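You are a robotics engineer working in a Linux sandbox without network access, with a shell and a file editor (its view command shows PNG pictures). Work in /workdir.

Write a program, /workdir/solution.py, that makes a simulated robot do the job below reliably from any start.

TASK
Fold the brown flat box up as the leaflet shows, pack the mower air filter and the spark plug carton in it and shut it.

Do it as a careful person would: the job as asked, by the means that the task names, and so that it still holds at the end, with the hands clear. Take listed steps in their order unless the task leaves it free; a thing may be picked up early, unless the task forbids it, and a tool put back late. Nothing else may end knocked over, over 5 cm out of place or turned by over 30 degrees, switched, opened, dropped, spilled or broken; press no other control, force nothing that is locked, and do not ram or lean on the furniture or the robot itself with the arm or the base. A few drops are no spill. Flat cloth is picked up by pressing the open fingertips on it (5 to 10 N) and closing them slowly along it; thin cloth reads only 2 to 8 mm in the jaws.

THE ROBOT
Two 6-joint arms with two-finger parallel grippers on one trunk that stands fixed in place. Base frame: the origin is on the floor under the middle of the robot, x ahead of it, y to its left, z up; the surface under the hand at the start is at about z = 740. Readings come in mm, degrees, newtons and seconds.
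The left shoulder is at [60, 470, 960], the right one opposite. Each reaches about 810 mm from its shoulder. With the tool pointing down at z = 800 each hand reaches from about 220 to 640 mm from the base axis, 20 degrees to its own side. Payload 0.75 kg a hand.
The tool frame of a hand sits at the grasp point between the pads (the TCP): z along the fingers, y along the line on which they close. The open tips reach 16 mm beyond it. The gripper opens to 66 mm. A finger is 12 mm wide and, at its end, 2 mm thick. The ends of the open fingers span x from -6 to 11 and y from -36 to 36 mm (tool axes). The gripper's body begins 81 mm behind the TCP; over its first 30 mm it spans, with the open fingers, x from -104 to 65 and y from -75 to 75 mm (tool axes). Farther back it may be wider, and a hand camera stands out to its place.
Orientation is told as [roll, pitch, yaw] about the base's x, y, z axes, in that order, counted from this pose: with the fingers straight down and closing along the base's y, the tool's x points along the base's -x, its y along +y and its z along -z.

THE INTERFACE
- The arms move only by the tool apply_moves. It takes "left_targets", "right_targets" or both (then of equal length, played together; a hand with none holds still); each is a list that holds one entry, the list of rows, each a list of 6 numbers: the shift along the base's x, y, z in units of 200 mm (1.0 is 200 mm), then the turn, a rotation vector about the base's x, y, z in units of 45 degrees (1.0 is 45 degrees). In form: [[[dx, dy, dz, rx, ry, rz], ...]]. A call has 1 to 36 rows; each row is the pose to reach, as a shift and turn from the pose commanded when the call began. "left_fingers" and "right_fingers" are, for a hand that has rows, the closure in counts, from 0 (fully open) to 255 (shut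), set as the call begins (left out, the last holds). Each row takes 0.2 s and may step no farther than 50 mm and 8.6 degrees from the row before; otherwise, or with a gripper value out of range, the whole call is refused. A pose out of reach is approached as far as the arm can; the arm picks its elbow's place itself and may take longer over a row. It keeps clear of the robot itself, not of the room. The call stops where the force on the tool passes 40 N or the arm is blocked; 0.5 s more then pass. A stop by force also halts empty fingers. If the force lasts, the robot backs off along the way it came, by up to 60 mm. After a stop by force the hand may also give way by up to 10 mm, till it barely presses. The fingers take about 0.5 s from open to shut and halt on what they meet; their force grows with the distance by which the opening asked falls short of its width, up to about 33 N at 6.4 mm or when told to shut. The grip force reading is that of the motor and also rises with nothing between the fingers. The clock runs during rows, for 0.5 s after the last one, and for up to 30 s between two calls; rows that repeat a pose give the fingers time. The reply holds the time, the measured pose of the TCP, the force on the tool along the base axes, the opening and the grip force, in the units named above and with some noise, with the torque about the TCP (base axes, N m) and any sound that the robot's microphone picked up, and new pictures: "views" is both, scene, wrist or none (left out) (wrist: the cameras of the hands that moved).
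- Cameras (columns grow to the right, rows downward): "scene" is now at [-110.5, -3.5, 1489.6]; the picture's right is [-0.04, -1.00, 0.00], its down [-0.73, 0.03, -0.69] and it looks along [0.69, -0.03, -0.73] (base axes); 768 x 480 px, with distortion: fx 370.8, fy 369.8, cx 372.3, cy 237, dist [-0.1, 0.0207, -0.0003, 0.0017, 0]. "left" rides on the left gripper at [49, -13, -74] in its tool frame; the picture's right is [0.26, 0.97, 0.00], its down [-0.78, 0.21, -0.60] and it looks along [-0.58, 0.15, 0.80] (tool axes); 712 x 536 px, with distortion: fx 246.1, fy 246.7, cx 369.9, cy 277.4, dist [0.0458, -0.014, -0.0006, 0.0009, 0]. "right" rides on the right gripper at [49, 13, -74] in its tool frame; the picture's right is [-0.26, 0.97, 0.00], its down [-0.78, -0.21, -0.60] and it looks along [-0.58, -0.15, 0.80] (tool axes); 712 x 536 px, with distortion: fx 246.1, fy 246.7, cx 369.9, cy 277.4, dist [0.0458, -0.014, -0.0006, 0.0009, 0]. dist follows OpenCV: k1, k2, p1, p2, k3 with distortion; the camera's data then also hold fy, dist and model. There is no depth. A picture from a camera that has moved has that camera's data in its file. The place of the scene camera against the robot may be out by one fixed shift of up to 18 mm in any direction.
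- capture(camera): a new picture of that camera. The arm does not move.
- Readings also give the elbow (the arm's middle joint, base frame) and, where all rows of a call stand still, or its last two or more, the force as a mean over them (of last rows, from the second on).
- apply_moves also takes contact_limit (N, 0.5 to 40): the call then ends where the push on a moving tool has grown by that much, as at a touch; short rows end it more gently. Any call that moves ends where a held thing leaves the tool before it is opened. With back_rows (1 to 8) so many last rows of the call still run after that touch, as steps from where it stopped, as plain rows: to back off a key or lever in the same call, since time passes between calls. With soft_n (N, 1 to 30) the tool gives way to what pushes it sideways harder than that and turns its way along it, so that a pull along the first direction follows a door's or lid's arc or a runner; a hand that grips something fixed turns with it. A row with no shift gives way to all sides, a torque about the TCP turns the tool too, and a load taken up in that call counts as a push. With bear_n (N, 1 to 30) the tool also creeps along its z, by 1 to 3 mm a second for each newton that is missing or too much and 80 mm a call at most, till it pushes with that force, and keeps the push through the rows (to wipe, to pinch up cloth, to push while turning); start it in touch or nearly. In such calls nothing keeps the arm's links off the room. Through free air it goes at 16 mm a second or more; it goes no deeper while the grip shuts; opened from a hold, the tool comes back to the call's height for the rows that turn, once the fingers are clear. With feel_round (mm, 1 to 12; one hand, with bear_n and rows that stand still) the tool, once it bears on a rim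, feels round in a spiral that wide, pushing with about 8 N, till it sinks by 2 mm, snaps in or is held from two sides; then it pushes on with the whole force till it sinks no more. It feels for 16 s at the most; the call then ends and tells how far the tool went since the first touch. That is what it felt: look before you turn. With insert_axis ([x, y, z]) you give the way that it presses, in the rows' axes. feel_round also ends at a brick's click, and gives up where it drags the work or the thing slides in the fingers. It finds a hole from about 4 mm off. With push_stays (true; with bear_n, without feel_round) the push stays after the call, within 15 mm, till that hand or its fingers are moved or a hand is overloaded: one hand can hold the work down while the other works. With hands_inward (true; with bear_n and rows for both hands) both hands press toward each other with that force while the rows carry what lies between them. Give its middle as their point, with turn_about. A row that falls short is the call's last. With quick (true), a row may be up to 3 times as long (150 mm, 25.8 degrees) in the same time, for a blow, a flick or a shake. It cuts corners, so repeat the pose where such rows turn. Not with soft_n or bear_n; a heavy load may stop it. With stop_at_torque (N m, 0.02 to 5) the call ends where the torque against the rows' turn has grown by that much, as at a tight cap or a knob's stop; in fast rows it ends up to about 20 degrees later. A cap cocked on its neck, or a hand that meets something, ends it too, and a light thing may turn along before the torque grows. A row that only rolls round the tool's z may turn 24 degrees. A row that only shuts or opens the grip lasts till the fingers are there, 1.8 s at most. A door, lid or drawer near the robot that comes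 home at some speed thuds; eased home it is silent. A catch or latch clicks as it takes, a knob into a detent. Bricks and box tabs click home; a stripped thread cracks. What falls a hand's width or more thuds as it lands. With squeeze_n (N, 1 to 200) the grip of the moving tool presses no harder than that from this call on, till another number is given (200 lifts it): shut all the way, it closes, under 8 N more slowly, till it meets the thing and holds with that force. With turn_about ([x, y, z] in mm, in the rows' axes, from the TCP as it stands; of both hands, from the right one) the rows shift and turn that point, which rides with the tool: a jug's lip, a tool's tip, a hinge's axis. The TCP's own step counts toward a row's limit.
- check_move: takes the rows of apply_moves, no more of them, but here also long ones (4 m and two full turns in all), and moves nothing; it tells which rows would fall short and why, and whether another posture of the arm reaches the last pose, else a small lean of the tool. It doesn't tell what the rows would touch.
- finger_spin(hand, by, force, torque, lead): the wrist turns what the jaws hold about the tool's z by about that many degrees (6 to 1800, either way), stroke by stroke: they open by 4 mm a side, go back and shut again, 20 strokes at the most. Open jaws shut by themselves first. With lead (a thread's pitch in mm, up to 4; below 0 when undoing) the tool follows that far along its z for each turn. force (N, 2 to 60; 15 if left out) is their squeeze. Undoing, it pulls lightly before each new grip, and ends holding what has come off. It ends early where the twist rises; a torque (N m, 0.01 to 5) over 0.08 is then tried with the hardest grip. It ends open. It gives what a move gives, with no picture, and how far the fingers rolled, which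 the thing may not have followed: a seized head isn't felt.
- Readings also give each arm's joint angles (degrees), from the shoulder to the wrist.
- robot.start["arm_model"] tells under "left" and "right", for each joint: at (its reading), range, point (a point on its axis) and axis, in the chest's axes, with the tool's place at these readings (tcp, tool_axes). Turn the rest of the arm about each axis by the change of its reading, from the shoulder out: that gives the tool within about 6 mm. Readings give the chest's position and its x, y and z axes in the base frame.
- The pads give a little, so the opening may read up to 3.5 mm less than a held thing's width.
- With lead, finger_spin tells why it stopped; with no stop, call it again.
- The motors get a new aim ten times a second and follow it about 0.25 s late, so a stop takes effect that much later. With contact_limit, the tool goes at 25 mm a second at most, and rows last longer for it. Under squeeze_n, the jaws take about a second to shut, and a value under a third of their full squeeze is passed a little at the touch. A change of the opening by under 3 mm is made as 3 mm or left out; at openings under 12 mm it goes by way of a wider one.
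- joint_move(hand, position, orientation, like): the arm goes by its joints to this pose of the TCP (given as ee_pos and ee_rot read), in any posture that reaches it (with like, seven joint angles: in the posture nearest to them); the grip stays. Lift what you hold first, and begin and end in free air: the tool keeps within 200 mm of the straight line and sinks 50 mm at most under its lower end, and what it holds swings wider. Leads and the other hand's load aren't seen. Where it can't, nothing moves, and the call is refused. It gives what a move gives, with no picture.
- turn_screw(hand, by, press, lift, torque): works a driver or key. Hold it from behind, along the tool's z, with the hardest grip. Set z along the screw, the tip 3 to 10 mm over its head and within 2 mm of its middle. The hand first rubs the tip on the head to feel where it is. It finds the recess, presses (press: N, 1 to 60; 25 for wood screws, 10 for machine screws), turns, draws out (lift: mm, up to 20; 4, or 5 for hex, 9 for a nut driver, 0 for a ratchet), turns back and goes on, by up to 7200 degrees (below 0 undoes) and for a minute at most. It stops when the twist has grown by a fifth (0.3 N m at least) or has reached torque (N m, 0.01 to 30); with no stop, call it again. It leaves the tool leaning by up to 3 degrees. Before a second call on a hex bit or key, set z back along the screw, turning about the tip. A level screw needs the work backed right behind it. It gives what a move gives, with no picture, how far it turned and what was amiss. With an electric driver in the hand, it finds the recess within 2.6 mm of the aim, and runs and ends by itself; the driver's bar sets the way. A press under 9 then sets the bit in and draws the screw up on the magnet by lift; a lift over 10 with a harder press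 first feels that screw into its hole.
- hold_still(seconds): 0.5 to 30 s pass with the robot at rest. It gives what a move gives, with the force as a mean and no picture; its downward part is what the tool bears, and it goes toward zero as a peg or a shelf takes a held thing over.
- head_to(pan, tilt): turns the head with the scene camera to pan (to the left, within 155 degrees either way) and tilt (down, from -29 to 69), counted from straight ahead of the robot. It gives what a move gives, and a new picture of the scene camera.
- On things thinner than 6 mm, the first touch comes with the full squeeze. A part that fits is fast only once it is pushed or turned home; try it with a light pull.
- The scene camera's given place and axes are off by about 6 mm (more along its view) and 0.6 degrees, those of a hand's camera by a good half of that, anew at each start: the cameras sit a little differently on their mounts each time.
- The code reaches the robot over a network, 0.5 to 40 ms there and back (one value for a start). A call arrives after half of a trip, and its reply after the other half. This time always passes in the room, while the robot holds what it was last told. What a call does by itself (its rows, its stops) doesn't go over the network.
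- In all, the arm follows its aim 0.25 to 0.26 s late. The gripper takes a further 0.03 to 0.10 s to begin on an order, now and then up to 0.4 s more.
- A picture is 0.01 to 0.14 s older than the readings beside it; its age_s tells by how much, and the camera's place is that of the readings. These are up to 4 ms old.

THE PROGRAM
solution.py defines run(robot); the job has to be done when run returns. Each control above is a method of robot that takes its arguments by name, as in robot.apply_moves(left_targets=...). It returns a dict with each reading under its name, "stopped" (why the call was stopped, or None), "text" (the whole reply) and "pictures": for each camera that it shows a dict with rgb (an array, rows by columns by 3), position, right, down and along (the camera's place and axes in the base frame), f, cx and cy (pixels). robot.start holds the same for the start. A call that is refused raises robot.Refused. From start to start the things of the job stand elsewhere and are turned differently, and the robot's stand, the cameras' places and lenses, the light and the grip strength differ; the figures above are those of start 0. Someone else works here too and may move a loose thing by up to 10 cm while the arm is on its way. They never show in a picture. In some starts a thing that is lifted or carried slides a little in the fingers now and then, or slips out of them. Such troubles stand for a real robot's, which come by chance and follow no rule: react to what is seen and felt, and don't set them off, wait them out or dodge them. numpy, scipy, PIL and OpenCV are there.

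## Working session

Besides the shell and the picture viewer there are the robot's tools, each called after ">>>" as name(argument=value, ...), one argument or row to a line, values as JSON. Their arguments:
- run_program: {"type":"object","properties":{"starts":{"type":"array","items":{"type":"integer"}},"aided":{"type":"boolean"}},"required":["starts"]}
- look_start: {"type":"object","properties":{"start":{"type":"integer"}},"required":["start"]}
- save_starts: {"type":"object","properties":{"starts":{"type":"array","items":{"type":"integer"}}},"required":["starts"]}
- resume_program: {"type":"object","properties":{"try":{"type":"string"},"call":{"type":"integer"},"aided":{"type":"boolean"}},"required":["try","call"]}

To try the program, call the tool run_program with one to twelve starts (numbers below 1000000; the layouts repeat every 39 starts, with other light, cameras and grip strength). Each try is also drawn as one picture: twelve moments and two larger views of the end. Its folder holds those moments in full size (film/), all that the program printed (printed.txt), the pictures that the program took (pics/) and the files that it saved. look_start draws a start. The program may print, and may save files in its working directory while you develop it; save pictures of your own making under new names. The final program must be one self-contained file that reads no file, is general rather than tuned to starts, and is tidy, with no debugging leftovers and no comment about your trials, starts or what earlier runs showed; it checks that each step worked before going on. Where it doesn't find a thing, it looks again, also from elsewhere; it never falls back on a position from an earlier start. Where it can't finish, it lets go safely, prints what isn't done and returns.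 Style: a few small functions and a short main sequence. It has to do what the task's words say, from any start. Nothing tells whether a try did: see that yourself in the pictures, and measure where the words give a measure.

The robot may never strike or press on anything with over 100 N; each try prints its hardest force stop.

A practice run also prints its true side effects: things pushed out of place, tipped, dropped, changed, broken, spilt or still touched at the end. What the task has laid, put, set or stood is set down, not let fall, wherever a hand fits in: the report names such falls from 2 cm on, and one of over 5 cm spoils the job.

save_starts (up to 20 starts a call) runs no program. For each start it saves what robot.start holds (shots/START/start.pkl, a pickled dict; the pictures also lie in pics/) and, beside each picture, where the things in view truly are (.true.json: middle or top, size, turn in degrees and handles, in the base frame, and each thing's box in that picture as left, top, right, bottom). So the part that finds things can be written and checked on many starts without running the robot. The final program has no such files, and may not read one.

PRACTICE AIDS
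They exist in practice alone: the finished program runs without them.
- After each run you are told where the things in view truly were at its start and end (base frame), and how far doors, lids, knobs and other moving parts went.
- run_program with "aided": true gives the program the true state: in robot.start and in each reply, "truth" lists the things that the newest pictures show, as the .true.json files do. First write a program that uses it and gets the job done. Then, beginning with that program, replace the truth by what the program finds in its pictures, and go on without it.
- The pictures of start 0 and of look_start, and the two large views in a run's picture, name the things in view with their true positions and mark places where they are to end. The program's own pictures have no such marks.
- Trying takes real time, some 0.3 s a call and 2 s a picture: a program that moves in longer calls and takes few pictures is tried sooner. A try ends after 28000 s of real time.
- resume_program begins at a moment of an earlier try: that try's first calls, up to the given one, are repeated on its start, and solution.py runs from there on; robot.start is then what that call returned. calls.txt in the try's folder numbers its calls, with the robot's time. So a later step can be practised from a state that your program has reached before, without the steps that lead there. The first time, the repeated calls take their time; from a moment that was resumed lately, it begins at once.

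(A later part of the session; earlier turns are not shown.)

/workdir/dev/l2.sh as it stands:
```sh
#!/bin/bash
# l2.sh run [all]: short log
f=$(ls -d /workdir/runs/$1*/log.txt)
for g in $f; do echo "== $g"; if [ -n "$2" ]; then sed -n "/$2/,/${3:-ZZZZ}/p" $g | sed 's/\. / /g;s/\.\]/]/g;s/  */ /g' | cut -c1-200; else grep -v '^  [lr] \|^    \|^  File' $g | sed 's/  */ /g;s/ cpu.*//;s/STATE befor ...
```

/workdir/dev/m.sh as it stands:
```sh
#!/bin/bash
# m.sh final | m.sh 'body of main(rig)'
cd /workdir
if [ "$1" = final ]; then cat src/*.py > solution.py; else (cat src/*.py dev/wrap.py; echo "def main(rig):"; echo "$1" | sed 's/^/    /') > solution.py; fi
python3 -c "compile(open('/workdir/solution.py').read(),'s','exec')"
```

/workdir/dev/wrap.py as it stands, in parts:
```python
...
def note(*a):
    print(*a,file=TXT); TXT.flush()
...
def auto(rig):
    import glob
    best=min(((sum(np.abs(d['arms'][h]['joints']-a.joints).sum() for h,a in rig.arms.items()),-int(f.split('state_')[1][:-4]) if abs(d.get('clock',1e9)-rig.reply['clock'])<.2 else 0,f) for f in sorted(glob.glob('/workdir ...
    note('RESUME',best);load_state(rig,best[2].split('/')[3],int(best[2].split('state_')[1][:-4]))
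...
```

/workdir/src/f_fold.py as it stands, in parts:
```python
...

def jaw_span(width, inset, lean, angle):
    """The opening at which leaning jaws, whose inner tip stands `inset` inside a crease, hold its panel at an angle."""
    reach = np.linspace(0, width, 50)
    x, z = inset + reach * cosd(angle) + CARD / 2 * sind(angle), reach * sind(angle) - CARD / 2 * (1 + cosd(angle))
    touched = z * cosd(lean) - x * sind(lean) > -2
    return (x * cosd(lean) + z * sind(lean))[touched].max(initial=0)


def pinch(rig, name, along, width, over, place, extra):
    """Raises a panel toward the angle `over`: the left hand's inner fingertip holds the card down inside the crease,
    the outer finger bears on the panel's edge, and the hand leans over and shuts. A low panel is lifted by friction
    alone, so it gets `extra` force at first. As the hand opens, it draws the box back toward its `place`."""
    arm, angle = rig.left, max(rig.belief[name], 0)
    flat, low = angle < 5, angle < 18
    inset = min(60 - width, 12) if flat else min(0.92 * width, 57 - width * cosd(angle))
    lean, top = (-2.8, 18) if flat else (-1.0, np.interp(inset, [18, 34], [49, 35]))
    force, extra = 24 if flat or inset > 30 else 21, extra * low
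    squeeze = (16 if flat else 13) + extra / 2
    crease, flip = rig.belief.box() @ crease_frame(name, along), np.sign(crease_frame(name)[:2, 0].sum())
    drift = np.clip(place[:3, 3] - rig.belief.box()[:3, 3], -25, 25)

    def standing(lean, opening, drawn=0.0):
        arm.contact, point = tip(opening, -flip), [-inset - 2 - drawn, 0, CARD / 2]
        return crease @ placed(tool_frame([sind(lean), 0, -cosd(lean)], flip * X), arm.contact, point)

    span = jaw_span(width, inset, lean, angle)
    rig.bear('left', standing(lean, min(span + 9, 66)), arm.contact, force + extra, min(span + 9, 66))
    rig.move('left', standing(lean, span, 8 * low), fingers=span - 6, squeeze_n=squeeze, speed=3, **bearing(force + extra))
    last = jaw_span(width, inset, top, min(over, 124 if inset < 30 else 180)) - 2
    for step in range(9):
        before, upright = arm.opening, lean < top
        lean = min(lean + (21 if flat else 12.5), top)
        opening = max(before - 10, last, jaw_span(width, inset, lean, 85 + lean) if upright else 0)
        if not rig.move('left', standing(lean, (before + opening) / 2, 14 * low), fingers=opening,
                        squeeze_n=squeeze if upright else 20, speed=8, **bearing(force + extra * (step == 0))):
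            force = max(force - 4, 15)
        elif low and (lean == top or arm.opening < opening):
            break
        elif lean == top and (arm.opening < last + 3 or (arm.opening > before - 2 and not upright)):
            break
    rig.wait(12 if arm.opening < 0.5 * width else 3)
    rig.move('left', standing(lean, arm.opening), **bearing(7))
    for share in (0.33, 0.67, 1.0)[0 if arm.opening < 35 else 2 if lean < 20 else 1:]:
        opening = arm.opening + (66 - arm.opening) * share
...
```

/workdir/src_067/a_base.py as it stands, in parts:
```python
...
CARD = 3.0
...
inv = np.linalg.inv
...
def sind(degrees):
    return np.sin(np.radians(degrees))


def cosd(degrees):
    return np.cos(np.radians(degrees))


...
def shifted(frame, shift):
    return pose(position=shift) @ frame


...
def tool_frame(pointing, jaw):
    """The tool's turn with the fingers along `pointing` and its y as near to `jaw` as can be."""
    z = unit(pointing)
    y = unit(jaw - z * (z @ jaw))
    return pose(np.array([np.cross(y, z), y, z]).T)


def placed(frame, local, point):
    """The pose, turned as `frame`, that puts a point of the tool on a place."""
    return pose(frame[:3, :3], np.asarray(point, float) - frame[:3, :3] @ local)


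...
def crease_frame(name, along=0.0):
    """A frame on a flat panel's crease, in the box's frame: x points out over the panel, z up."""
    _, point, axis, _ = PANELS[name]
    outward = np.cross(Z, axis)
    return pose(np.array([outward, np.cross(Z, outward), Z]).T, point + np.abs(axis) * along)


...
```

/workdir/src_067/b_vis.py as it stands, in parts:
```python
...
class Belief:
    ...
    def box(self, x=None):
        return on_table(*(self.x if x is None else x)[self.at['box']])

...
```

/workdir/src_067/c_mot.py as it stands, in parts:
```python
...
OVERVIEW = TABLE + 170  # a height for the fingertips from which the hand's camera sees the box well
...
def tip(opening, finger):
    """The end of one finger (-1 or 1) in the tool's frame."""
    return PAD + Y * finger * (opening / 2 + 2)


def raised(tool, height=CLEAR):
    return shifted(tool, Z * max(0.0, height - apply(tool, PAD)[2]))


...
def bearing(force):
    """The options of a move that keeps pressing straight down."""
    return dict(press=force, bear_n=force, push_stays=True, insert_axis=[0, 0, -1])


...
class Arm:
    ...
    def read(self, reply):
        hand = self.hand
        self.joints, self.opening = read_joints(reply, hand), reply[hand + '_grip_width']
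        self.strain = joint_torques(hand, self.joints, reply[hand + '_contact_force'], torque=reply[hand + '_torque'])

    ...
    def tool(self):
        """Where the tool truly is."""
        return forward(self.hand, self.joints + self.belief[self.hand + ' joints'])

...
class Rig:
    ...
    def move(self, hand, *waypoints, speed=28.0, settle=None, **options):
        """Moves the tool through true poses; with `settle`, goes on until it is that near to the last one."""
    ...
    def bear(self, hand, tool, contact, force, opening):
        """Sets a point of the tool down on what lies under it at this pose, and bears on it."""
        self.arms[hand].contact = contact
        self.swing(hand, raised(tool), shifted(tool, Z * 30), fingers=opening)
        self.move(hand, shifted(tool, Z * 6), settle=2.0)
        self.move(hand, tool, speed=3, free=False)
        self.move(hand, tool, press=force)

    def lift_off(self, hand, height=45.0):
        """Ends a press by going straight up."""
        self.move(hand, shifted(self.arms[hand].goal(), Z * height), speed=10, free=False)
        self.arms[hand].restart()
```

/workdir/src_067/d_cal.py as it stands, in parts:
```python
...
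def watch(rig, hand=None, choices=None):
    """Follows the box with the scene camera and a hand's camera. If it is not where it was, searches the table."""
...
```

>>> resume_program(
  try="068_start101",
  call=79,
  aided=true,
)

```text
start 101: the program ran to its end; ended at 223 s after 46 calls; force stops 0; side effects: none; picture: runs/069_start101/film.png
truly, at the start (base frame, mm): brown flat box middle [391.0, 222.0, 741.0], turned 2.0 degrees; mower air filter middle [448.0, -196.0, 750.0], turned 41.0 degrees; brown flat box inside top [391.0, 223.0, 743.0], turned 2.0 degrees; spark plug carton middle [306.0, -149.0, 751.0], turned -179.0 degrees; brown flat box right side middle [507.0, 226.0, 741.0], turned to 0.0 degrees (shut 90.0, open 0.0); brown flat box back wall middle [387.0, 328.0, 741.0], turned to -0.0 degrees (shut 90.0, open 0.0); brown flat box right back ear middle [503.0, 331.0, 741.0], turned to 0.0 degrees (shut 90.0, open 0.0); brown flat box front wall middle [394.0, 115.0, 741.0], turned to -0.0 degrees (shut 90.0, open 0.0); brown flat box right front ear middle [510.0, 118.0, 741.0], turned to -0.0 degrees (shut 90.0, open 0.0); brown flat box left side middle [275.0, 218.0, 741.0], turned to 0.0 degrees (shut 90.0, open 0.0); brown flat box wall top middle [395.0, 88.0, 741.0], turned to -0.0 degrees (shut 90.0, open 0.0); brown flat box left back ear middle [271.0, 323.0, 741.0], turned to 0.0 degrees (shut 90.0, open 0.0); brown flat box inner wall middle [396.0, 60.0, 741.0], turned to 0.0 degrees (shut 90.0, open 0.0); brown flat box lid middle [383.0, 429.0, 741.0], turned to 0.0 degrees (shut 90.0, open 0.0); brown flat box left front ear middle [279.0, 110.0, 741.0], turned to -0.0 degrees (shut 90.0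, open 0.0); brown flat box right lid wing middle [489.0, 436.0, 741.0], turned to 0.0 degrees (shut 90.0, open 0.0)
truly, at the end (base frame, mm): brown flat box middle [355.0, 204.0, 741.0], turned 5.0 degrees; mower air filter middle [488.0, -330.0, 750.0], turned -89.0 degrees; brown flat box inside top [355.0, 206.0, 743.0], turned 5.0 degrees; spark plug carton middle [294.0, -348.0, 751.0], turned 90.0 degrees; brown flat box right side middle [471.0, 214.0, 742.0], turned to 0.2 degrees (shut 90.0, open 0.0); brown flat box front wall middle [364.0, 98.0, 742.0], turned to 0.2 degrees (shut 90.0, open 0.0); brown flat box back wall middle [346.0, 310.0, 741.0], turned to -0.0 degrees (shut 90.0, open 0.0); brown flat box right front ear middle [479.0, 107.0, 742.0], turned to 0.1 degrees (shut 90.0, open 0.0); brown flat box right back ear middle [462.0, 319.0, 742.0], turned to 0.1 degrees (shut 90.0, open 0.0); brown flat box wall top middle [366.0, 70.0, 742.0], turned to 0.1 degrees (shut 90.0, open 0.0); brown flat box left side middle [239.0, 194.0, 742.0], turned to 0.0 degrees (shut 90.0, open 0.0); brown flat box inner wall middle [368.0, 43.0, 742.0], turned to 0.0 degrees (shut 90.0, open 0.0); brown flat box left front ear middle [248.0, 87.0, 742.0], turned to 0.0 degrees (shut 90.0, open 0.0); brown flat box left back ear middle [231.0, 300.0, 742.0], turned to 0.1 degrees (shut 90.0, open 0.0); brown flat box lid middle [338.0, 411.0, 741.0], turned to 0.0 degrees (shut 90.0, open 0.0); brown flat box right lid wing middle [443.0, 422.0, 742.0], turned to 0.0 degrees (shut 90.0, open 0.0)
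truly, parts that move: brown flat box right side turns from 90 (shut) to 0 (open) degrees: 0 at the start, 0 to 1.7 on the way, 0.2 at the end; brown flat box back wall turns from 90 (shut) to 0 (open) degrees: -0 at the start, -0 to -0 on the way, -0 at the end; brown flat box right back ear turns from 90 (shut) to 0 (open) degrees: 0 at the start, 0 to 0.1 on the way, 0.1 at the end; brown flat box front wall turns from 90 (shut) to 0 (open) degrees: -0 at the start, -0 to 0.2 on the way, 0.2 at the end; brown flat box right front ear turns from 90 (shut) to 0 (open) degrees: -0 at the start, -0 to 0.1 on the way, 0.1 at the end; brown flat box left side turns from 90 (shut) to 0 (open) degrees: 0 at the start, 0 to 0 on the way, 0 at the end; brown flat box wall top turns from 90 (shut) to 0 (open) degrees: -0 at the start, -0 to 0.1 on the way, 0.1 at the end; brown flat box left back ear turns from 90 (shut) to 0 (open) degrees: 0 at the start, 0 to 0.1 on the way, 0.1 at the end
done
```

```bash
cd /workdir && dev/l2.sh 069 RESUME | grep 'P [123][0-9]\|LOOK\|P 7' | cut -c1-130
```

```text
 l [81 -0 3] [146 -0 -0] e [-0 -0 -0] P 24 F [-5 2 19] w 65.8 t 153 
 l [85 1 2] [139 1 1] e [9 1 0] P 24 F [11 -5 24] w 54.3 t 155 B[363, 205, 741]3 side+=1.3
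 l [82 2 3] [122 2 17] e [12 2 -2] P 24 F [11 -3 28] w 42.5 t 157 B[359, 205, 741]4 side+=0.0
 l [82 1 3] [124 2 16] e [ 2 2 -1] P 7 F [-4 3 9] w 44.4 t 162 
 l [78 1 3] [142 1 19] e [-2 1 -1] P 7 F [-8 5 10] w 66.0 t 163 B[356, 205, 741]4
LOOK [0, 1] ok 252/4 145/11 [355.1 201.1 3.3] side+=-0 | TRUE B[356, 205, 742]4 cpu 1.9
 l [81 0 2] [147 0 -1] e [ 0 0 -0] P 24 F [ 6 -4 23] w 65.6 t 180 B[356, 205, 741]4
 l [83 1 2] [139 1 1] e [8 1 0] P 24 F [10 -4 25] w 56.8 g 9 t 181 B[358, 205, 741]4 side+=1.4
 l [81 1 3] [123 2 18] e [10 2 -2] P 24 F [11 -3 28] w 44.9 t 183 B[354, 205, 741]4 side+=0.0
 l [79 1 3] [123 1 17] e [-1 1 -0] P 7 F [-3 3 10] w 46.6 t 188 B[352, 205, 741]4
 l [80 0 3] [144 0 20] e [-6 0 -1] P 7 F [-8 3 8] w 65.8 t 190 B[354, 205, 741]4
LOOK [2, 3] ok 241/3 147/8 [353.6 200.7 3.8] side+=-0 | TRUE B[355, 205, 742]4 cpu 2.0
 l [82 1 2] [147 1 -1] e [ 1 1 -0] P 24 F [ 9 -5 19] w 65.3 t 206 B[355, 205, 741]4
 l [84 1 2] [140 1 1] e [9 1 0] P 24 F [10 -2 24] w 56.1 g 7 t 208 B[356, 205, 741]4 side+=1.7
 l [81 2 3] [123 2 17] e [11 2 -2] P 24 F [10 -3 26] w 44.0 t 210 B[353, 205, 741]5 side+=0.2
 l [80 1 3] [124 1 17] e [ 0 1 -0] P 7 F [-4 4 11] w 45.5 t 215 B[351, 205, 741]5
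 l [83 0 3] [146 -0 20] e [-6 -0 -1] P 7 F [-7 3 7] w 65.8 t 216 B[355, 204, 741]5
LOOK [4, 5] ok 237/3 143/10 [353.6 199.7 4.5] side+=-0 | TRUE B[355, 204, 741]5 cpu 2.1
```

```bash
cd /workdir && cat > tmp/e1.txt <<'E'
auto(rig);arm=rig.left
def trial(name,width,force,sq,leans,drawn,inset=10.8,lean0=-2.8):
    note('TRIAL',name,force,sq,drawn,lean0)
    crease,flip=rig.belief.box()@crease_frame(name,0),np.sign(crease_frame(name)[:2,0].sum())
    def standing(lean,opening,drawn=0.0):
        arm.contact,point=tip(opening,-flip),[-inset-2-drawn,0,CARD/2]
        return crease@placed(tool_frame([sind(lean),0,-cosd(lean)],flip*X),arm.contact,point)
    def tell():
        T=inv(crease)@arm.tool();note('   lean %.1f'%np.degrees(np.arctan2(T[0,2],-T[2,2])),'g',rig.reply['left_grasp_force'],'q',arm.joints,'strain',arm.strain)
    span=jaw_span(width,inset,lean0,0)
    rig.bear('left',standing(lean0,66),arm.contact,force,66);tell()
    rig.move('left',standing(lean0,span,drawn),fingers=span-8,squeeze_n=sq,speed=3,**bearing(force));tell()
    for lean in leans:
        rig.move('left',standing(lean,arm.opening,drawn),speed=3,**bearing(force));tell()
    rig.move('left',standing(10,66),fingers=66,**bearing(7));rig.lift_off('left',20)
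    rig.move('left',raised(standing(0,66)),raised(shifted(standing(0,66),crease[:3,0]*-85),OVERVIEW))
    watch(rig,'left',{name:np.arange(0,116,5)})
trial('side+',49.2,24,19,(-1,1,3,5,7,9),0)
E
dev/m.sh "$(cat tmp/e1.txt)"
```

```text
(no output)
```

>>> resume_program(
  try="068_start101",
  call=79,
  aided=true,
)

```text
start 101: the program ran to its end; ended at 171 s after 19 calls; force stops 0; side effects: none; picture: runs/070_start101/film.png
truly, at the start (base frame, mm): brown flat box middle [391.0, 222.0, 741.0], turned 2.0 degrees; mower air filter middle [448.0, -196.0, 750.0], turned 41.0 degrees; brown flat box inside top [391.0, 223.0, 743.0], turned 2.0 degrees; spark plug carton middle [306.0, -149.0, 751.0], turned -179.0 degrees; brown flat box right side middle [507.0, 226.0, 741.0], turned to 0.0 degrees (shut 90.0, open 0.0); brown flat box back wall middle [387.0, 328.0, 741.0], turned to -0.0 degrees (shut 90.0, open 0.0); brown flat box right back ear middle [503.0, 331.0, 741.0], turned to 0.0 degrees (shut 90.0, open 0.0); brown flat box front wall middle [394.0, 115.0, 741.0], turned to -0.0 degrees (shut 90.0, open 0.0); brown flat box right front ear middle [510.0, 118.0, 741.0], turned to -0.0 degrees (shut 90.0, open 0.0); brown flat box left side middle [275.0, 218.0, 741.0], turned to 0.0 degrees (shut 90.0, open 0.0); brown flat box wall top middle [395.0, 88.0, 741.0], turned to -0.0 degrees (shut 90.0, open 0.0); brown flat box left back ear middle [271.0, 323.0, 741.0], turned to 0.0 degrees (shut 90.0, open 0.0); brown flat box inner wall middle [396.0, 60.0, 741.0], turned to 0.0 degrees (shut 90.0, open 0.0); brown flat box lid middle [383.0, 429.0, 741.0], turned to 0.0 degrees (shut 90.0, open 0.0); brown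 flat box left front ear middle [279.0, 110.0, 741.0], turned to -0.0 degrees (shut 90.0, open 0.0); brown flat box right lid wing middle [489.0, 436.0, 741.0], turned to 0.0 degrees (shut 90.0, open 0.0)
truly, at the end (base frame, mm): brown flat box middle [361.0, 205.0, 742.0], turned 3.0 degrees; mower air filter middle [488.0, -330.0, 750.0], turned -89.0 degrees; brown flat box inside top [361.0, 207.0, 743.0], turned 3.0 degrees; spark plug carton middle [294.0, -348.0, 751.0], turned 90.0 degrees; brown flat box right side middle [477.0, 212.0, 742.0], turned to 0.0 degrees (shut 90.0, open 0.0); brown flat box front wall middle [367.0, 99.0, 742.0], turned to 0.0 degrees (shut 90.0, open 0.0); brown flat box back wall middle [355.0, 312.0, 742.0], turned to 0.0 degrees (shut 90.0, open 0.0); brown flat box right front ear middle [483.0, 105.0, 742.0], turned to 0.0 degrees (shut 90.0, open 0.0); brown flat box wall top middle [368.0, 71.0, 742.0], turned to 0.0 degrees (shut 90.0, open 0.0); brown flat box right back ear middle [471.0, 317.0, 742.0], turned to 0.0 degrees (shut 90.0, open 0.0); brown flat box left side middle [245.0, 199.0, 742.0], turned to 0.0 degrees (shut 90.0, open 0.0); brown flat box inner wall middle [370.0, 44.0, 742.0], turned to 0.0 degrees (shut 90.0, open 0.0); brown flat box left front ear middle [251.0, 92.0, 742.0], turned to -0.0 degrees (shut 90.0, open 0.0); brown flat box left back ear middle [239.0, 304.0, 742.0], turned to 0.1 degrees (shut 90.0, open 0.0); brown flat box lid middle [349.0, 412.0, 742.0], turned to -0.0 degrees (shut 90.0, open 0.0); brown flat box right lid wing middle [455.0, 421.0, 742.0], turned to 0.0 degrees (shut 90.0, open 0.0)
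truly, parts that move: brown flat box right side turns from 90 (shut) to 0 (open) degrees: 0 at the start, 0 to 13.3 on the way, 0 at the end; brown flat box back wall turns from 90 (shut) to 0 (open) degrees: -0 at the start, -0 to -0 on the way, 0 at the end; brown flat box right back ear turns from 90 (shut) to 0 (open) degrees: 0 at the start, 0 to 0 on the way, 0 at the end; brown flat box front wall turns from 90 (shut) to 0 (open) degrees: -0 at the start, -0 to -0 on the way, 0 at the end; brown flat box right front ear turns from 90 (shut) to 0 (open) degrees: -0 at the start, -0 to -0 on the way, 0 at the end; brown flat box left side turns from 90 (shut) to 0 (open) degrees: 0 at the start, 0 to 0 on the way, 0 at the end; brown flat box wall top turns from 90 (shut) to 0 (open) degrees: -0 at the start, -0 to -0 on the way, 0 at the end; brown flat box left back ear turns from 90 (shut) to 0 (open) degrees: 0 at the start, 0 to 0.1 on the way, 0.1 at the end
done
```

```bash
cd /workdir && dev/l2.sh 070 TRIAL | cut -c1-130
```

```text
== /workdir/runs/070_start101/log.txt
TRIAL side+ 24 19 0 -2.8
 l [82 -1 37] [148 -1 35] e [ 1 -1 5] P 0 F [ 1 -1 3] w 66.0 t 148 B[361, 205, 742]3 F[488, -330, 750]-89 C[294, -348, 751]90
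 l [81 -1 9] [147 -1 6] e [ 1 -1 -0] P 0 F [ 5 -4 -4] w 66.0 t 152 
 l [81 0 3] [146 0 -0] e [-0 0 0] P 0 F [-3 2 3] w 66.0 t 153 
 l [82 0 2] [147 0 -1] e [ 1 0 -1] P 24 F [ 3 -2 22] w 65.3 t 155 
 lean -2.5 g 0.1 q [ 31.3 45 80.2 1.3 56.5 -56.5] strain [ -0.3 -12.2 -7.1 -0.4 -1 0.1]
 l [84 1 2] [139 0 -0] e [ 0 0 -0] P 24 F [ 9 -5 15] w 55.0 g 8 t 156 B[362, 205, 741]3
 lean -2.8 g 8.0 q [ 31.5 44.7 80.9 1.5 56.5 -56.5] strain [-0.4 -8.7 -6.7 0.1 -1.3 -0 ]
 l [84 1 2] [139 0 1] e [ 3 1 -1] P 24 F [ 3 -1 27] w 55.0 g 8 t 157 side+=2.4
 lean -0.8 g 8.3 q [ 31.9 43.6 82.9 0.3 53.9 -55.4] strain [ -0.4 -13 -6.8 0.3 0.3 -0 ]
 l [84 1 2] [139 1 4] e [ 3 1 -0] P 24 F [ 3 -2 27] w 54.8 g 7 t 158 side+=4.7
 lean 1.2 g 7.1 q [ 32.3 42.3 85.1 -0.9 51 -54.2] strain [ -0.1 -12.9 -6.8 0.3 0.2 -0 ]
 l [84 1 2] [138 1 5] e [ 3 1 -1] P 24 F [ 4 -2 26] w 54.8 g 7 t 159 B[363, 205, 741]3 side+=6.8
 lean 3.1 g 7.3 q [ 32.9 41.4 87 -2.5 48.7 -52.6] strain [ -0.3 -12.9 -7.4 0.1 -0.3 -0 ]
 l [84 1 2] [138 1 8] e [ 3 1 -0] P 24 F [ 5 -1 26] w 54.6 g 7 t 160 side+=9.5
 lean 5.5 g 7.3 q [ 33.5 40.2 89.2 -4.6 45.8 -50.6] strain [ -0.8 -12.8 -7.4 -0.1 -0.4 -0 ]
 l [84 1 2] [138 1 10] e [ 3 1 -1] P 24 F [ 4 -1 28] w 54.6 g 7 t 161 side+=11.6
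 lean 7.4 g 6.6 q [ 34.1 39.4 90.9 -6.6 43.6 -48.6] strain [ -0.6 -13.4 -7.5 -0.1 -0.3 -0 ]
 l [84 1 2] [137 1 11] e [ 3 1 -1] P 24 F [ 3 -1 26] w 54.3 g 6 t 162 side+=13.3
 lean 9.0 g 6.2 q [ 34.6 38.8 92.2 -8.7 42 -46.4] strain [ -0.3 -12.3 -6.7 -0.1 -0.3 -0 ]
 l [82 0 3] [147 0 14] e [ 1 0 -1] P 7 F [-2 1 5] w 66.0 t 164 B[361, 205, 741]3 side+=0.0
 l [79 2 13] [144 1 23] e [ -1 2 -11] P 0 F [-0 -1 -4] w 66.0 t 166 B[361, 205, 742]3
 l [ -1 -6 178] [ 65 -6 179] e [ 4 -6 8] P 0 F [ 6 -5 0] w 66.0 t 168 
LOOK [0, 1] ok 249/4 147/8 [359.5 201.3 2.9] side+=-0 | TRUE B[361, 205, 742]3 cpu 2.0
DONE
STATE before end call 97 clock 168.4 real 30
PEEK [2] 
```

```bash
cd /workdir && cp src_067/f_fold.py tmp/f_old.py && python3 - <<'E'
def sub(f,a,b):
    s=open(f).read(); assert s.count(a)==1,(f,a,s.count(a)); open(f,'w').write(s.replace(a,b))
f='src/f_fold.py'
sub(f,"standing(lean, span, 8 * low), fingers=span - 6,","standing(lean, span, BIAS * low), fingers=width + 1 if low else span - 6,")
sub(f,"standing(lean, (before + opening) / 2, 14 * low), fingers=opening,","standing(lean, (before + opening) / 2, BIAS * low), fingers=opening,")
sub(f,"""        opening = max(before - 10, last, jaw_span(width, inset, lean, 85 + lean) if upright else 0)
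""","""        opening = max(before - 10, last, jaw_span(width, inset, lean, 85 + lean) if upright else 0)
        if low and step == 0:
            opening = width + 1
""")
sub(f,"squeeze = (16 if flat else 13) + extra / 2","squeeze = 13 + extra / 2")
sub(f,"def jaw_span","BIAS = 0\n\n\ndef jaw_span")
E
cat > tmp/e2.txt <<'E'
auto(rig);place=rig.belief.box()
for k in range(3):
    pinch(rig,'side+',0,49.2,141.7,place,0);watch(rig,'left',{'side+':np.arange(0,116,5)})
    if rig.belief['side+']>20: break
E
dev/m.sh "$(cat tmp/e2.txt)"
```

```text
(no output)
```

>>> resume_program(
  try="068_start101",
  call=79,
  aided=true,
)

```text
start 101: the program ran to its end; ended at 207 s after 38 calls; force stops 0; side effects: none; picture: runs/071_start101/film.png
truly, at the start (base frame, mm): brown flat box middle [391.0, 222.0, 741.0], turned 2.0 degrees; mower air filter middle [448.0, -196.0, 750.0], turned 41.0 degrees; brown flat box inside top [391.0, 223.0, 743.0], turned 2.0 degrees; spark plug carton middle [306.0, -149.0, 751.0], turned -179.0 degrees; brown flat box right side middle [507.0, 226.0, 741.0], turned to 0.0 degrees (shut 90.0, open 0.0); brown flat box back wall middle [387.0, 328.0, 741.0], turned to -0.0 degrees (shut 90.0, open 0.0); brown flat box right back ear middle [503.0, 331.0, 741.0], turned to 0.0 degrees (shut 90.0, open 0.0); brown flat box front wall middle [394.0, 115.0, 741.0], turned to -0.0 degrees (shut 90.0, open 0.0); brown flat box right front ear middle [510.0, 118.0, 741.0], turned to -0.0 degrees (shut 90.0, open 0.0); brown flat box left side middle [275.0, 218.0, 741.0], turned to 0.0 degrees (shut 90.0, open 0.0); brown flat box wall top middle [395.0, 88.0, 741.0], turned to -0.0 degrees (shut 90.0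, open 0.0); brown flat box left back ear middle [271.0, 323.0, 741.0], turned to 0.0 degrees (shut 90.0, open 0.0); brown flat box inner wall middle [396.0, 60.0, 741.0], turned to 0.0 degrees (shut 90.0, open 0.0); brown flat box lid middle [383.0, 429.0, 741.0], turned to 0.0 degrees (shut 90.0, open 0.0); brown flat box left front ear middle [279.0, 110.0, 741.0], turned to -0.0 degrees (shut 90.0, open 0.0); brown flat box right lid wing middle [489.0, 436.0, 741.0], turned to 0.0 degrees (shut 90.0, open 0.0)
truly, at the end (base frame, mm): brown flat box middle [351.0, 205.0, 742.0], turned 3.0 degrees; mower air filter middle [488.0, -330.0, 750.0], turned -89.0 degrees; brown flat box inside top [350.0, 207.0, 743.0], turned 3.0 degrees; spark plug carton middle [294.0, -348.0, 751.0], turned 90.0 degrees; brown flat box right side middle [463.0, 210.0, 754.0], turned to 29.4 degrees (shut 90.0, open 0.0); brown flat box right front ear middle [468.0, 103.0, 754.0], turned to 0.0 degrees (shut 90.0, open 0.0); brown flat box front wall middle [355.0, 99.0, 742.0], turned to 0.1 degrees (shut 90.0, open 0.0); brown flat box right back ear middle [459.0, 316.0, 754.0], turned to 0.0 degrees (shut 90.0, open 0.0); brown flat box back wall middle [346.0, 312.0, 742.0], turned to -0.0 degrees (shut 90.0, open 0.0); brown flat box wall top middle [357.0, 71.0, 742.0], turned to -0.0 degrees (shut 90.0, open 0.0); brown flat box inner wall middle [358.0, 44.0, 742.0], turned to -0.0 degrees (shut 90.0, open 0.0); brown flat box left side middle [234.0, 200.0, 742.0], turned to 0.0 degrees (shut 90.0, open 0.0); brown flat box left front ear middle [239.0, 93.0, 742.0], turned to 0.0 degrees (shut 90.0, open 0.0); brown flat box left back ear middle [230.0, 306.0, 742.0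], turned to 0.1 degrees (shut 90.0, open 0.0); brown flat box lid middle [341.0, 412.0, 741.0], turned to -0.0 degrees (shut 90.0, open 0.0); brown flat box right lid wing middle [447.0, 420.0, 742.0], turned to 0.0 degrees (shut 90.0, open 0.0)
truly, parts that move: brown flat box right side turns from 90 (shut) to 0 (open) degrees: 0 at the start, 0 to 56.2 on the way, 29.4 at the end; brown flat box back wall turns from 90 (shut) to 0 (open) degrees: -0 at the start, -0 to -0 on the way, -0 at the end; brown flat box right back ear turns from 90 (shut) to 0 (open) degrees: 0 at the start, 0 to 0 on the way, 0 at the end; brown flat box front wall turns from 90 (shut) to 0 (open) degrees: -0 at the start, -0 to 0.1 on the way, 0.1 at the end; brown flat box right front ear turns from 90 (shut) to 0 (open) degrees: -0 at the start, -0 to -0 on the way, 0 at the end; brown flat box left side turns from 90 (shut) to 0 (open) degrees: 0 at the start, 0 to 0 on the way, 0 at the end; brown flat box wall top turns from 90 (shut) to 0 (open) degrees: -0 at the start, -0 to -0 on the way, -0 at the end; brown flat box left back ear turns from 90 (shut) to 0 (open) degrees: 0 at the start, 0 to 0.1 on the way, 0.1 at the end
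done
```

```bash
cd /workdir && dev/l2.sh 071 RESUME | grep 'P [123][0-9]\|LOOK\|STOP' | cut -c1-130
```

```text
 l [83 -0 2] [149 0 -0] e [ 2 0 -0] P 24 F [ 4 -2 18] w 65.8 t 157 B[361, 205, 741]3
 l [85 0 2] [138 0 -0] e [ 1 0 -0] P 24 F [ 4 -3 16] w 53.9 g 11 t 158 B[362, 205, 741]3
 l [84 1 3] [134 1 20] e [ 4 1 -0] P 24 F [ 2 -0 26] w 52.8 g 10 t 160 side+=24.1
LOOK [0, 1] ok 243/4 137/13 [353 201.5 2.1] side+=12 | TRUE B[355, 205, 742]2 cpu 1.9
 l [82 2 2] [148 2 1] e [-1 2 -1] P 21 F [ 6 -3 21] w 66.0 t 183 
 l [82 2 3] [139 2 1] e [-1 2 -0] P 21 F [ 5 -3 16] w 56.8 g 12 t 184 side+=8.9
 l [82 2 2] [137 2 14] e [ 1 2 -1] P 21 F [ 2 -1 23] w 55.9 g 13 t 186 side+=24.2
 l [86 2 3] [131 3 23] e [ 3 3 -1] P 21 F [ 7 -3 14] w 48.8 g 5 t 188 B[353, 206, 741]2 side+=34.8
 l [86 3 3] [122 3 31] e [ 4 3 -0] P 21 F [ 5 -1 18] w 45.8 g 12 t 190 B[350, 206, 741]2 side+=43.7
 l [85 3 3] [115 4 37] e [5 4 0] P 21 F [ 3 1 25] w 45.5 g 12 t 192 side+=56.0
LOOK [2, 3] ok 224/6 144/12 [350.1 201.5 2.3] side+=41 | TRUE B[351, 205, 742]3 !!side+=29 cpu 1.9
```

```bash
cd /workdir && ls && wc -l src/*.py && grep -n "BIAS\|drawn" src/*.py && cat dev/m.sh
```

```text
dev
pics
runs
shots
solution.py
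src
src_055
src_057
src_061
src_064
src_065
src_067
start0
tmp
  231 src/a_base.py
  329 src/b_vis.py
  244 src/c_mot.py
   80 src/d_cal.py
  187 src/e_items.py
  224 src/f_fold.py
  137 src/g_front.py
  135 src/h_lid.py
   30 src/i_main.py
 1597 total
src/f_fold.py:93:BIAS = 0
src/f_fold.py:117:    def standing(lean, opening, drawn=0.0):
src/f_fold.py:118:        arm.contact, point = tip(opening, -flip), [-inset - 2 - drawn, 0, CARD / 2]
src/f_fold.py:123:    rig.move('left', standing(lean, span, BIAS * low), fingers=width + 1 if low else span - 6, squeeze_n=squeeze, speed=3, **bearing(force + extra))
src/f_fold.py:131:        if not rig.move('left', standing(lean, (before + opening) / 2, BIAS * low), fingers=opening,
#!/bin/bash
# m.sh final | m.sh 'body of main(rig)'
cd /workdir
if [ "$1" = final ]; then cat src/*.py > solution.py; else (cat src/*.py dev/wrap.py; echo "def main(rig):"; echo "$1" | sed 's/^/    /') > solution.py; fi
python3 -c "compile(open('/workdir/solution.py').read(),'s','exec')"
```

```bash
cd /workdir && cat src/f_fold.py
```

```text
# ---------------------------------------------------------------- sliding the box and creasing its panels

def leaning(hand, lean):
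    """The tool's turn in the box's frame with the jaws across the box and the hand leaning toward its own arm."""
    return tool_frame([0, -SIDE[hand] * sind(lean), -cosd(lean)], SIDE[hand] * X)


def hold_down(rig, hand, point, lean, force):
    """Presses the shut fingers on a point of the box that lies flat on the table."""
    tool = rig.belief.box() @ placed(leaning(hand, lean), PAD, [*point, CARD])
    rig.bear(hand, tool, PAD, force, 0)
    rig.move(hand, tool, **bearing(force))


def face_grip(rig, name, point, pointing, flip):
    """The tool's pose for a grip on both faces of a panel; point and pointing are given in the flat box."""
    return rig.belief.panel(name) @ placed(tool_frame(pointing, flip * Z), PAD, [*point, CARD / 2])


def take_wall(rig, hand, tool):
    """Grips a standing panel by its faces; says whether there is card between the fingers."""
    rig.swing(hand, raised(tool), shifted(tool, -tool[:3, 2] * 30), fingers=26)
    rig.move(hand, tool, settle=1.5)
    rig.move(hand, tool, fingers=0, squeeze_n=25, free=False)
    return 0.5 < rig.arms[hand].opening < 6


def leave_wall(rig, hand):
    arm = rig.arms[hand]
    rig.move(hand, arm.goal(), fingers=24, free=False)
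    away = shifted(arm.goal(), -arm.goal()[:3, 2] * 45)
    rig.move(hand, away, raised(away))


def drag_box(rig, target):
    """Drags the flat box under the left fingertips. That does not turn it."""
    box = rig.belief.box()
    way = (target - box)[:3, 3]
    hold_down(rig, 'left', (np.clip(296 - apply(box, Y * 112)[0], 0, 50), 112), 15, 12)
    rig.move('left', shifted(rig.left.goal(), way), speed=10, **bearing(12))
    rig.belief.expect('box', rig.belief['box'] + way, [3, 3, 2])
    rig.lift_off('left')


def turn_box(rig):
    """Turns the flat box square: each hand in turn drags its end of the box round the other one's fingertips,
    a little too far, as the arms give."""
    box, yaw = rig.belief.box(), rig.belief['box'][2] - 7
    hold_down(rig, 'right', (np.clip(305 - apply(box, -Y * 160)[0], 0, 70), -160), 35, 12)
    hold_down(rig, 'left', (30, 112), 15, 12)
    for hand, pin, share in (('right', rig.left, 0.6), ('left', rig.right, 0.4)):
        motion = about(apply(pin.goal(), PAD), Z, -yaw * share)
        rig.move(hand, motion @ rig.arms[hand].goal(), speed=10, **bearing(12))
    rig.belief.expect('box', rig.belief['box'] * [1, 1, 0], [3, 3, 2])
    for hand in SIDE:
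        rig.lift_off(hand)
    rig.move('left', raised(rig.left.goal(), OVERVIEW))
    rig.park('right')
    watch(rig, 'left')


def far_wall_grip(rig):
    return face_grip(rig, 'side+', (121, 15), [-cosd(15), -sind(15), 0], -1)


def steer_box(rig, target):
    """Takes the box by its far side wall and slides it, square to the robot."""
    box, tool = rig.belief.box(), far_wall_grip(rig)
    if take_wall(rig, 'left', tool):
        rig.move('left', *[between(box, target, share) @ inv(box) @ tool for share in (0.25, 0.5, 0.75, 1)],
                 speed=12, settle=2.0)
        rig.belief.expect('box', [*target[:2, 3], 0], [3, 3, 2])
    leave_wall(rig, 'left')


def slide_box(rig, x, y):
    """Slides the box to a place. It is turned square as soon as it has a wall to be held by."""
    walled = rig.belief['side+'] > 55
    target = on_table(x, y, 0 if walled else rig.belief['box'][2])
    for attempt in itertools.count():
        distance, angle = gap(rig.belief.box(), target)
        if distance < (9 if walled else 18) + 2 * attempt and (angle < 3 + attempt or not walled):
            return
        if attempt == 5:
            raise Trouble('the box does not slide')
        (steer_box if walled else drag_box)(rig, target)
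        rig.move('left', raised(rig.left.goal(), OVERVIEW))
        watch(rig, 'left')


BIAS = 0


def jaw_span(width, inset, lean, angle):
    """The opening at which leaning jaws, whose inner tip stands `inset` inside a crease, hold its panel at an angle."""
    reach = np.linspace(0, width, 50)
    x, z = inset + reach * cosd(angle) + CARD / 2 * sind(angle), reach * sind(angle) - CARD / 2 * (1 + cosd(angle))
    touched = z * cosd(lean) - x * sind(lean) > -2
    return (x * cosd(lean) + z * sind(lean))[touched].max(initial=0)


def pinch(rig, name, along, width, over, place, extra):
    """Raises a panel toward the angle `over`: the left hand's inner fingertip holds the card down inside the crease,
    the outer finger bears on the panel's edge, and the hand leans over and shuts. A low panel is lifted by friction
    alone, so it gets `extra` force at first. As the hand opens, it draws the box back toward its `place`."""
    arm, angle = rig.left, max(rig.belief[name], 0)
    flat, low = angle < 5, angle < 18
    inset = min(60 - width, 12) if flat else min(0.92 * width, 57 - width * cosd(angle))
    lean, top = (-2.8, 18) if flat else (-1.0, np.interp(inset, [18, 34], [49, 35]))
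    force, extra = 24 if flat or inset > 30 else 21, extra * low
    squeeze = 13 + extra / 2
    crease, flip = rig.belief.box() @ crease_frame(name, along), np.sign(crease_frame(name)[:2, 0].sum())
    drift = np.clip(place[:3, 3] - rig.belief.box()[:3, 3], -25, 25)

    def standing(lean, opening, drawn=0.0):
        arm.contact, point = tip(opening, -flip), [-inset - 2 - drawn, 0, CARD / 2]
        return crease @ placed(tool_frame([sind(lean), 0, -cosd(lean)], flip * X), arm.contact, point)

    span = jaw_span(width, inset, lean, angle)
    rig.bear('left', standing(lean, min(span + 9, 66)), arm.contact, force + extra, min(span + 9, 66))
    rig.move('left', standing(lean, span, BIAS * low), fingers=width + 1 if low else span - 6, squeeze_n=squeeze, speed=3, **bearing(force + extra))
    last = jaw_span(width, inset, top, min(over, 124 if inset < 30 else 180)) - 2
    for step in range(9):
        before, upright = arm.opening, lean < top
        lean = min(lean + (21 if flat else 12.5), top)
        opening = max(before - 10, last, jaw_span(width, inset, lean, 85 + lean) if upright else 0)
        if low and step == 0:
            opening = width + 1
        if not rig.move('left', standing(lean, (before + opening) / 2, BIAS * low), fingers=opening,
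                        squeeze_n=squeeze if upright else 20, speed=8, **bearing(force + extra * (step == 0))):
            force = max(force - 4, 15)
        elif low and (lean == top or arm.opening < opening):
            break
        elif lean == top and (arm.opening < last + 3 or (arm.opening > before - 2 and not upright)):
            break
    rig.wait(12 if arm.opening < 0.5 * width else 3)
    rig.move('left', standing(lean, arm.opening), **bearing(7))
    for share in (0.33, 0.67, 1.0)[0 if arm.opening < 35 else 2 if lean < 20 else 1:]:
        opening = arm.opening + (66 - arm.opening) * share
        rig.move('left', shifted(standing(lean + (15 - lean) * share, opening), drift * share), fingers=opening,
                 speed=10, **bearing(7))
    rig.belief.expect('box', rig.belief['box'] + drift - crease[:3, 0] * 10, [3, 3, 1])
    rig.lift_off('left', 20)
    upright = shifted(standing(0, 66), drift)
    rig.move('left', raised(upright), raised(shifted(upright, crease[:3, 0] * (inset - 95)), OVERVIEW))


def crease_up(rig, name, along, width, wanted):
    """Pinches a panel up, again and again, until it rests at about `wanted` degrees. The card springs back to 0.6 of
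    the angle that it was held at."""
    place, over = rig.belief.box(), wanted / 0.6
    for attempt in itertools.count():
        angle = rig.belief[name]
        if angle >= wanted - 4 - attempt // 6:
            return
        if attempt == 20:
            raise Trouble(f'the {name} does not stay up')
        if gap(rig.belief.box(), place)[0] > 35 or gap(rig.belief.box(), place)[1] > 10:
            slide_box(rig, *place[:2, 3])
        pinch(rig, name, along, width, over, place, min(2 * attempt, 6))
        watch(rig, 'left', {name: np.arange(0, 116, 5)})
        over += 5 * (angle > 0.7 * wanted)


def fold_ear(rig, name):
    """Takes an ear from above and swings it far into the tray, so that it springs back to a right angle; a front
    ear to a little less, so that it will lie close against the front wall."""
    s, start = (1 if name[-1] == '+' else -1), rig.belief[name]
    end, over = (1, 160) if name.startswith('back') else (-1, 147)
    crease = rig.belief.panel('side' + name[-1]) @ crease_frame(name)

    def arc(tool, first, last):
        angles = np.linspace(first, last, int(abs(last - first) / 10) + 2)
        return [about(crease[:3, 3], -crease[:3, 1], angle - start) @ tool for angle in angles]

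    grips = [face_grip(rig, name, (s * 121, end * 110), -s * X, flip) for flip in (1, -1)]
    tool = min(grips, key=lambda tool: abs(inverse('left', arc(tool, start, over / 2)[-1])[5]))
    if take_wall(rig, 'left', tool):
        rig.move('left', *arc(tool, start, over), speed=10, free=False)
        rig.wait(15)
        rig.move('left', *arc(tool, over, 0.56 * over), speed=10, free=False)
        rig.belief.expect(name, 0.56 * over, 4)
    leave_wall(rig, 'left')
    watch(rig, 'left', {name: np.arange(-15, 116, 5)})


def fold_sides(rig):
    """The box is first brought into reach, but not toward the leaflet behind it. It is turned if the pinching hand
    would have to lean along its own forearm."""
    for _ in range(3):
        x = rig.belief['box'][0]
        depth = apply(rig.belief.box(), EDGE_POINT)[:, 0].max() - x
        slide_box(rig, max(486 - depth, min(x, 345)), 200)
        if rig.belief['box'][2] > -10:
            break
        turn_box(rig)
    crease_up(rig, 'side+', 0, 49.2, 85)
    slide_box(rig, rig.left.nearest_x(200) + 118, 200)
    crease_up(rig, 'side-', 0, 49.2, 85)


def fold_ears(rig):
    slide_box(rig, rig.left.nearest_x(200) + 93, 200)
    for side, x in (('+', -50), ('-', 70)):
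        hold_down(rig, 'right', (x, -168), 35, 10)
        for name in ('front ear' + side, 'back ear' + side) * 3:
            if rig.belief[name] < 66:
                fold_ear(rig, name)
        rig.lift_off('right')
    rig.park('right')
    if min(rig.belief[name] for name in CREASES if 'ear' in name) < 66:
        raise Trouble('an ear does not stay in')


def crease_lid(rig):
    """Raises the wings past a right angle, so that they will clear the sides, and the flap less far, so that it will
    wedge behind the front wall."""
    slide_box(rig, 330, 0)
    crease_up(rig, 'wing+', 221, 41.3, 94)
    slide_box(rig, rig.left.nearest_x(290) + 114, 70)
    crease_up(rig, 'wing-', 221, 41.3, 94)
    crease_up(rig, 'flap', 0, 40.8, 63)
```

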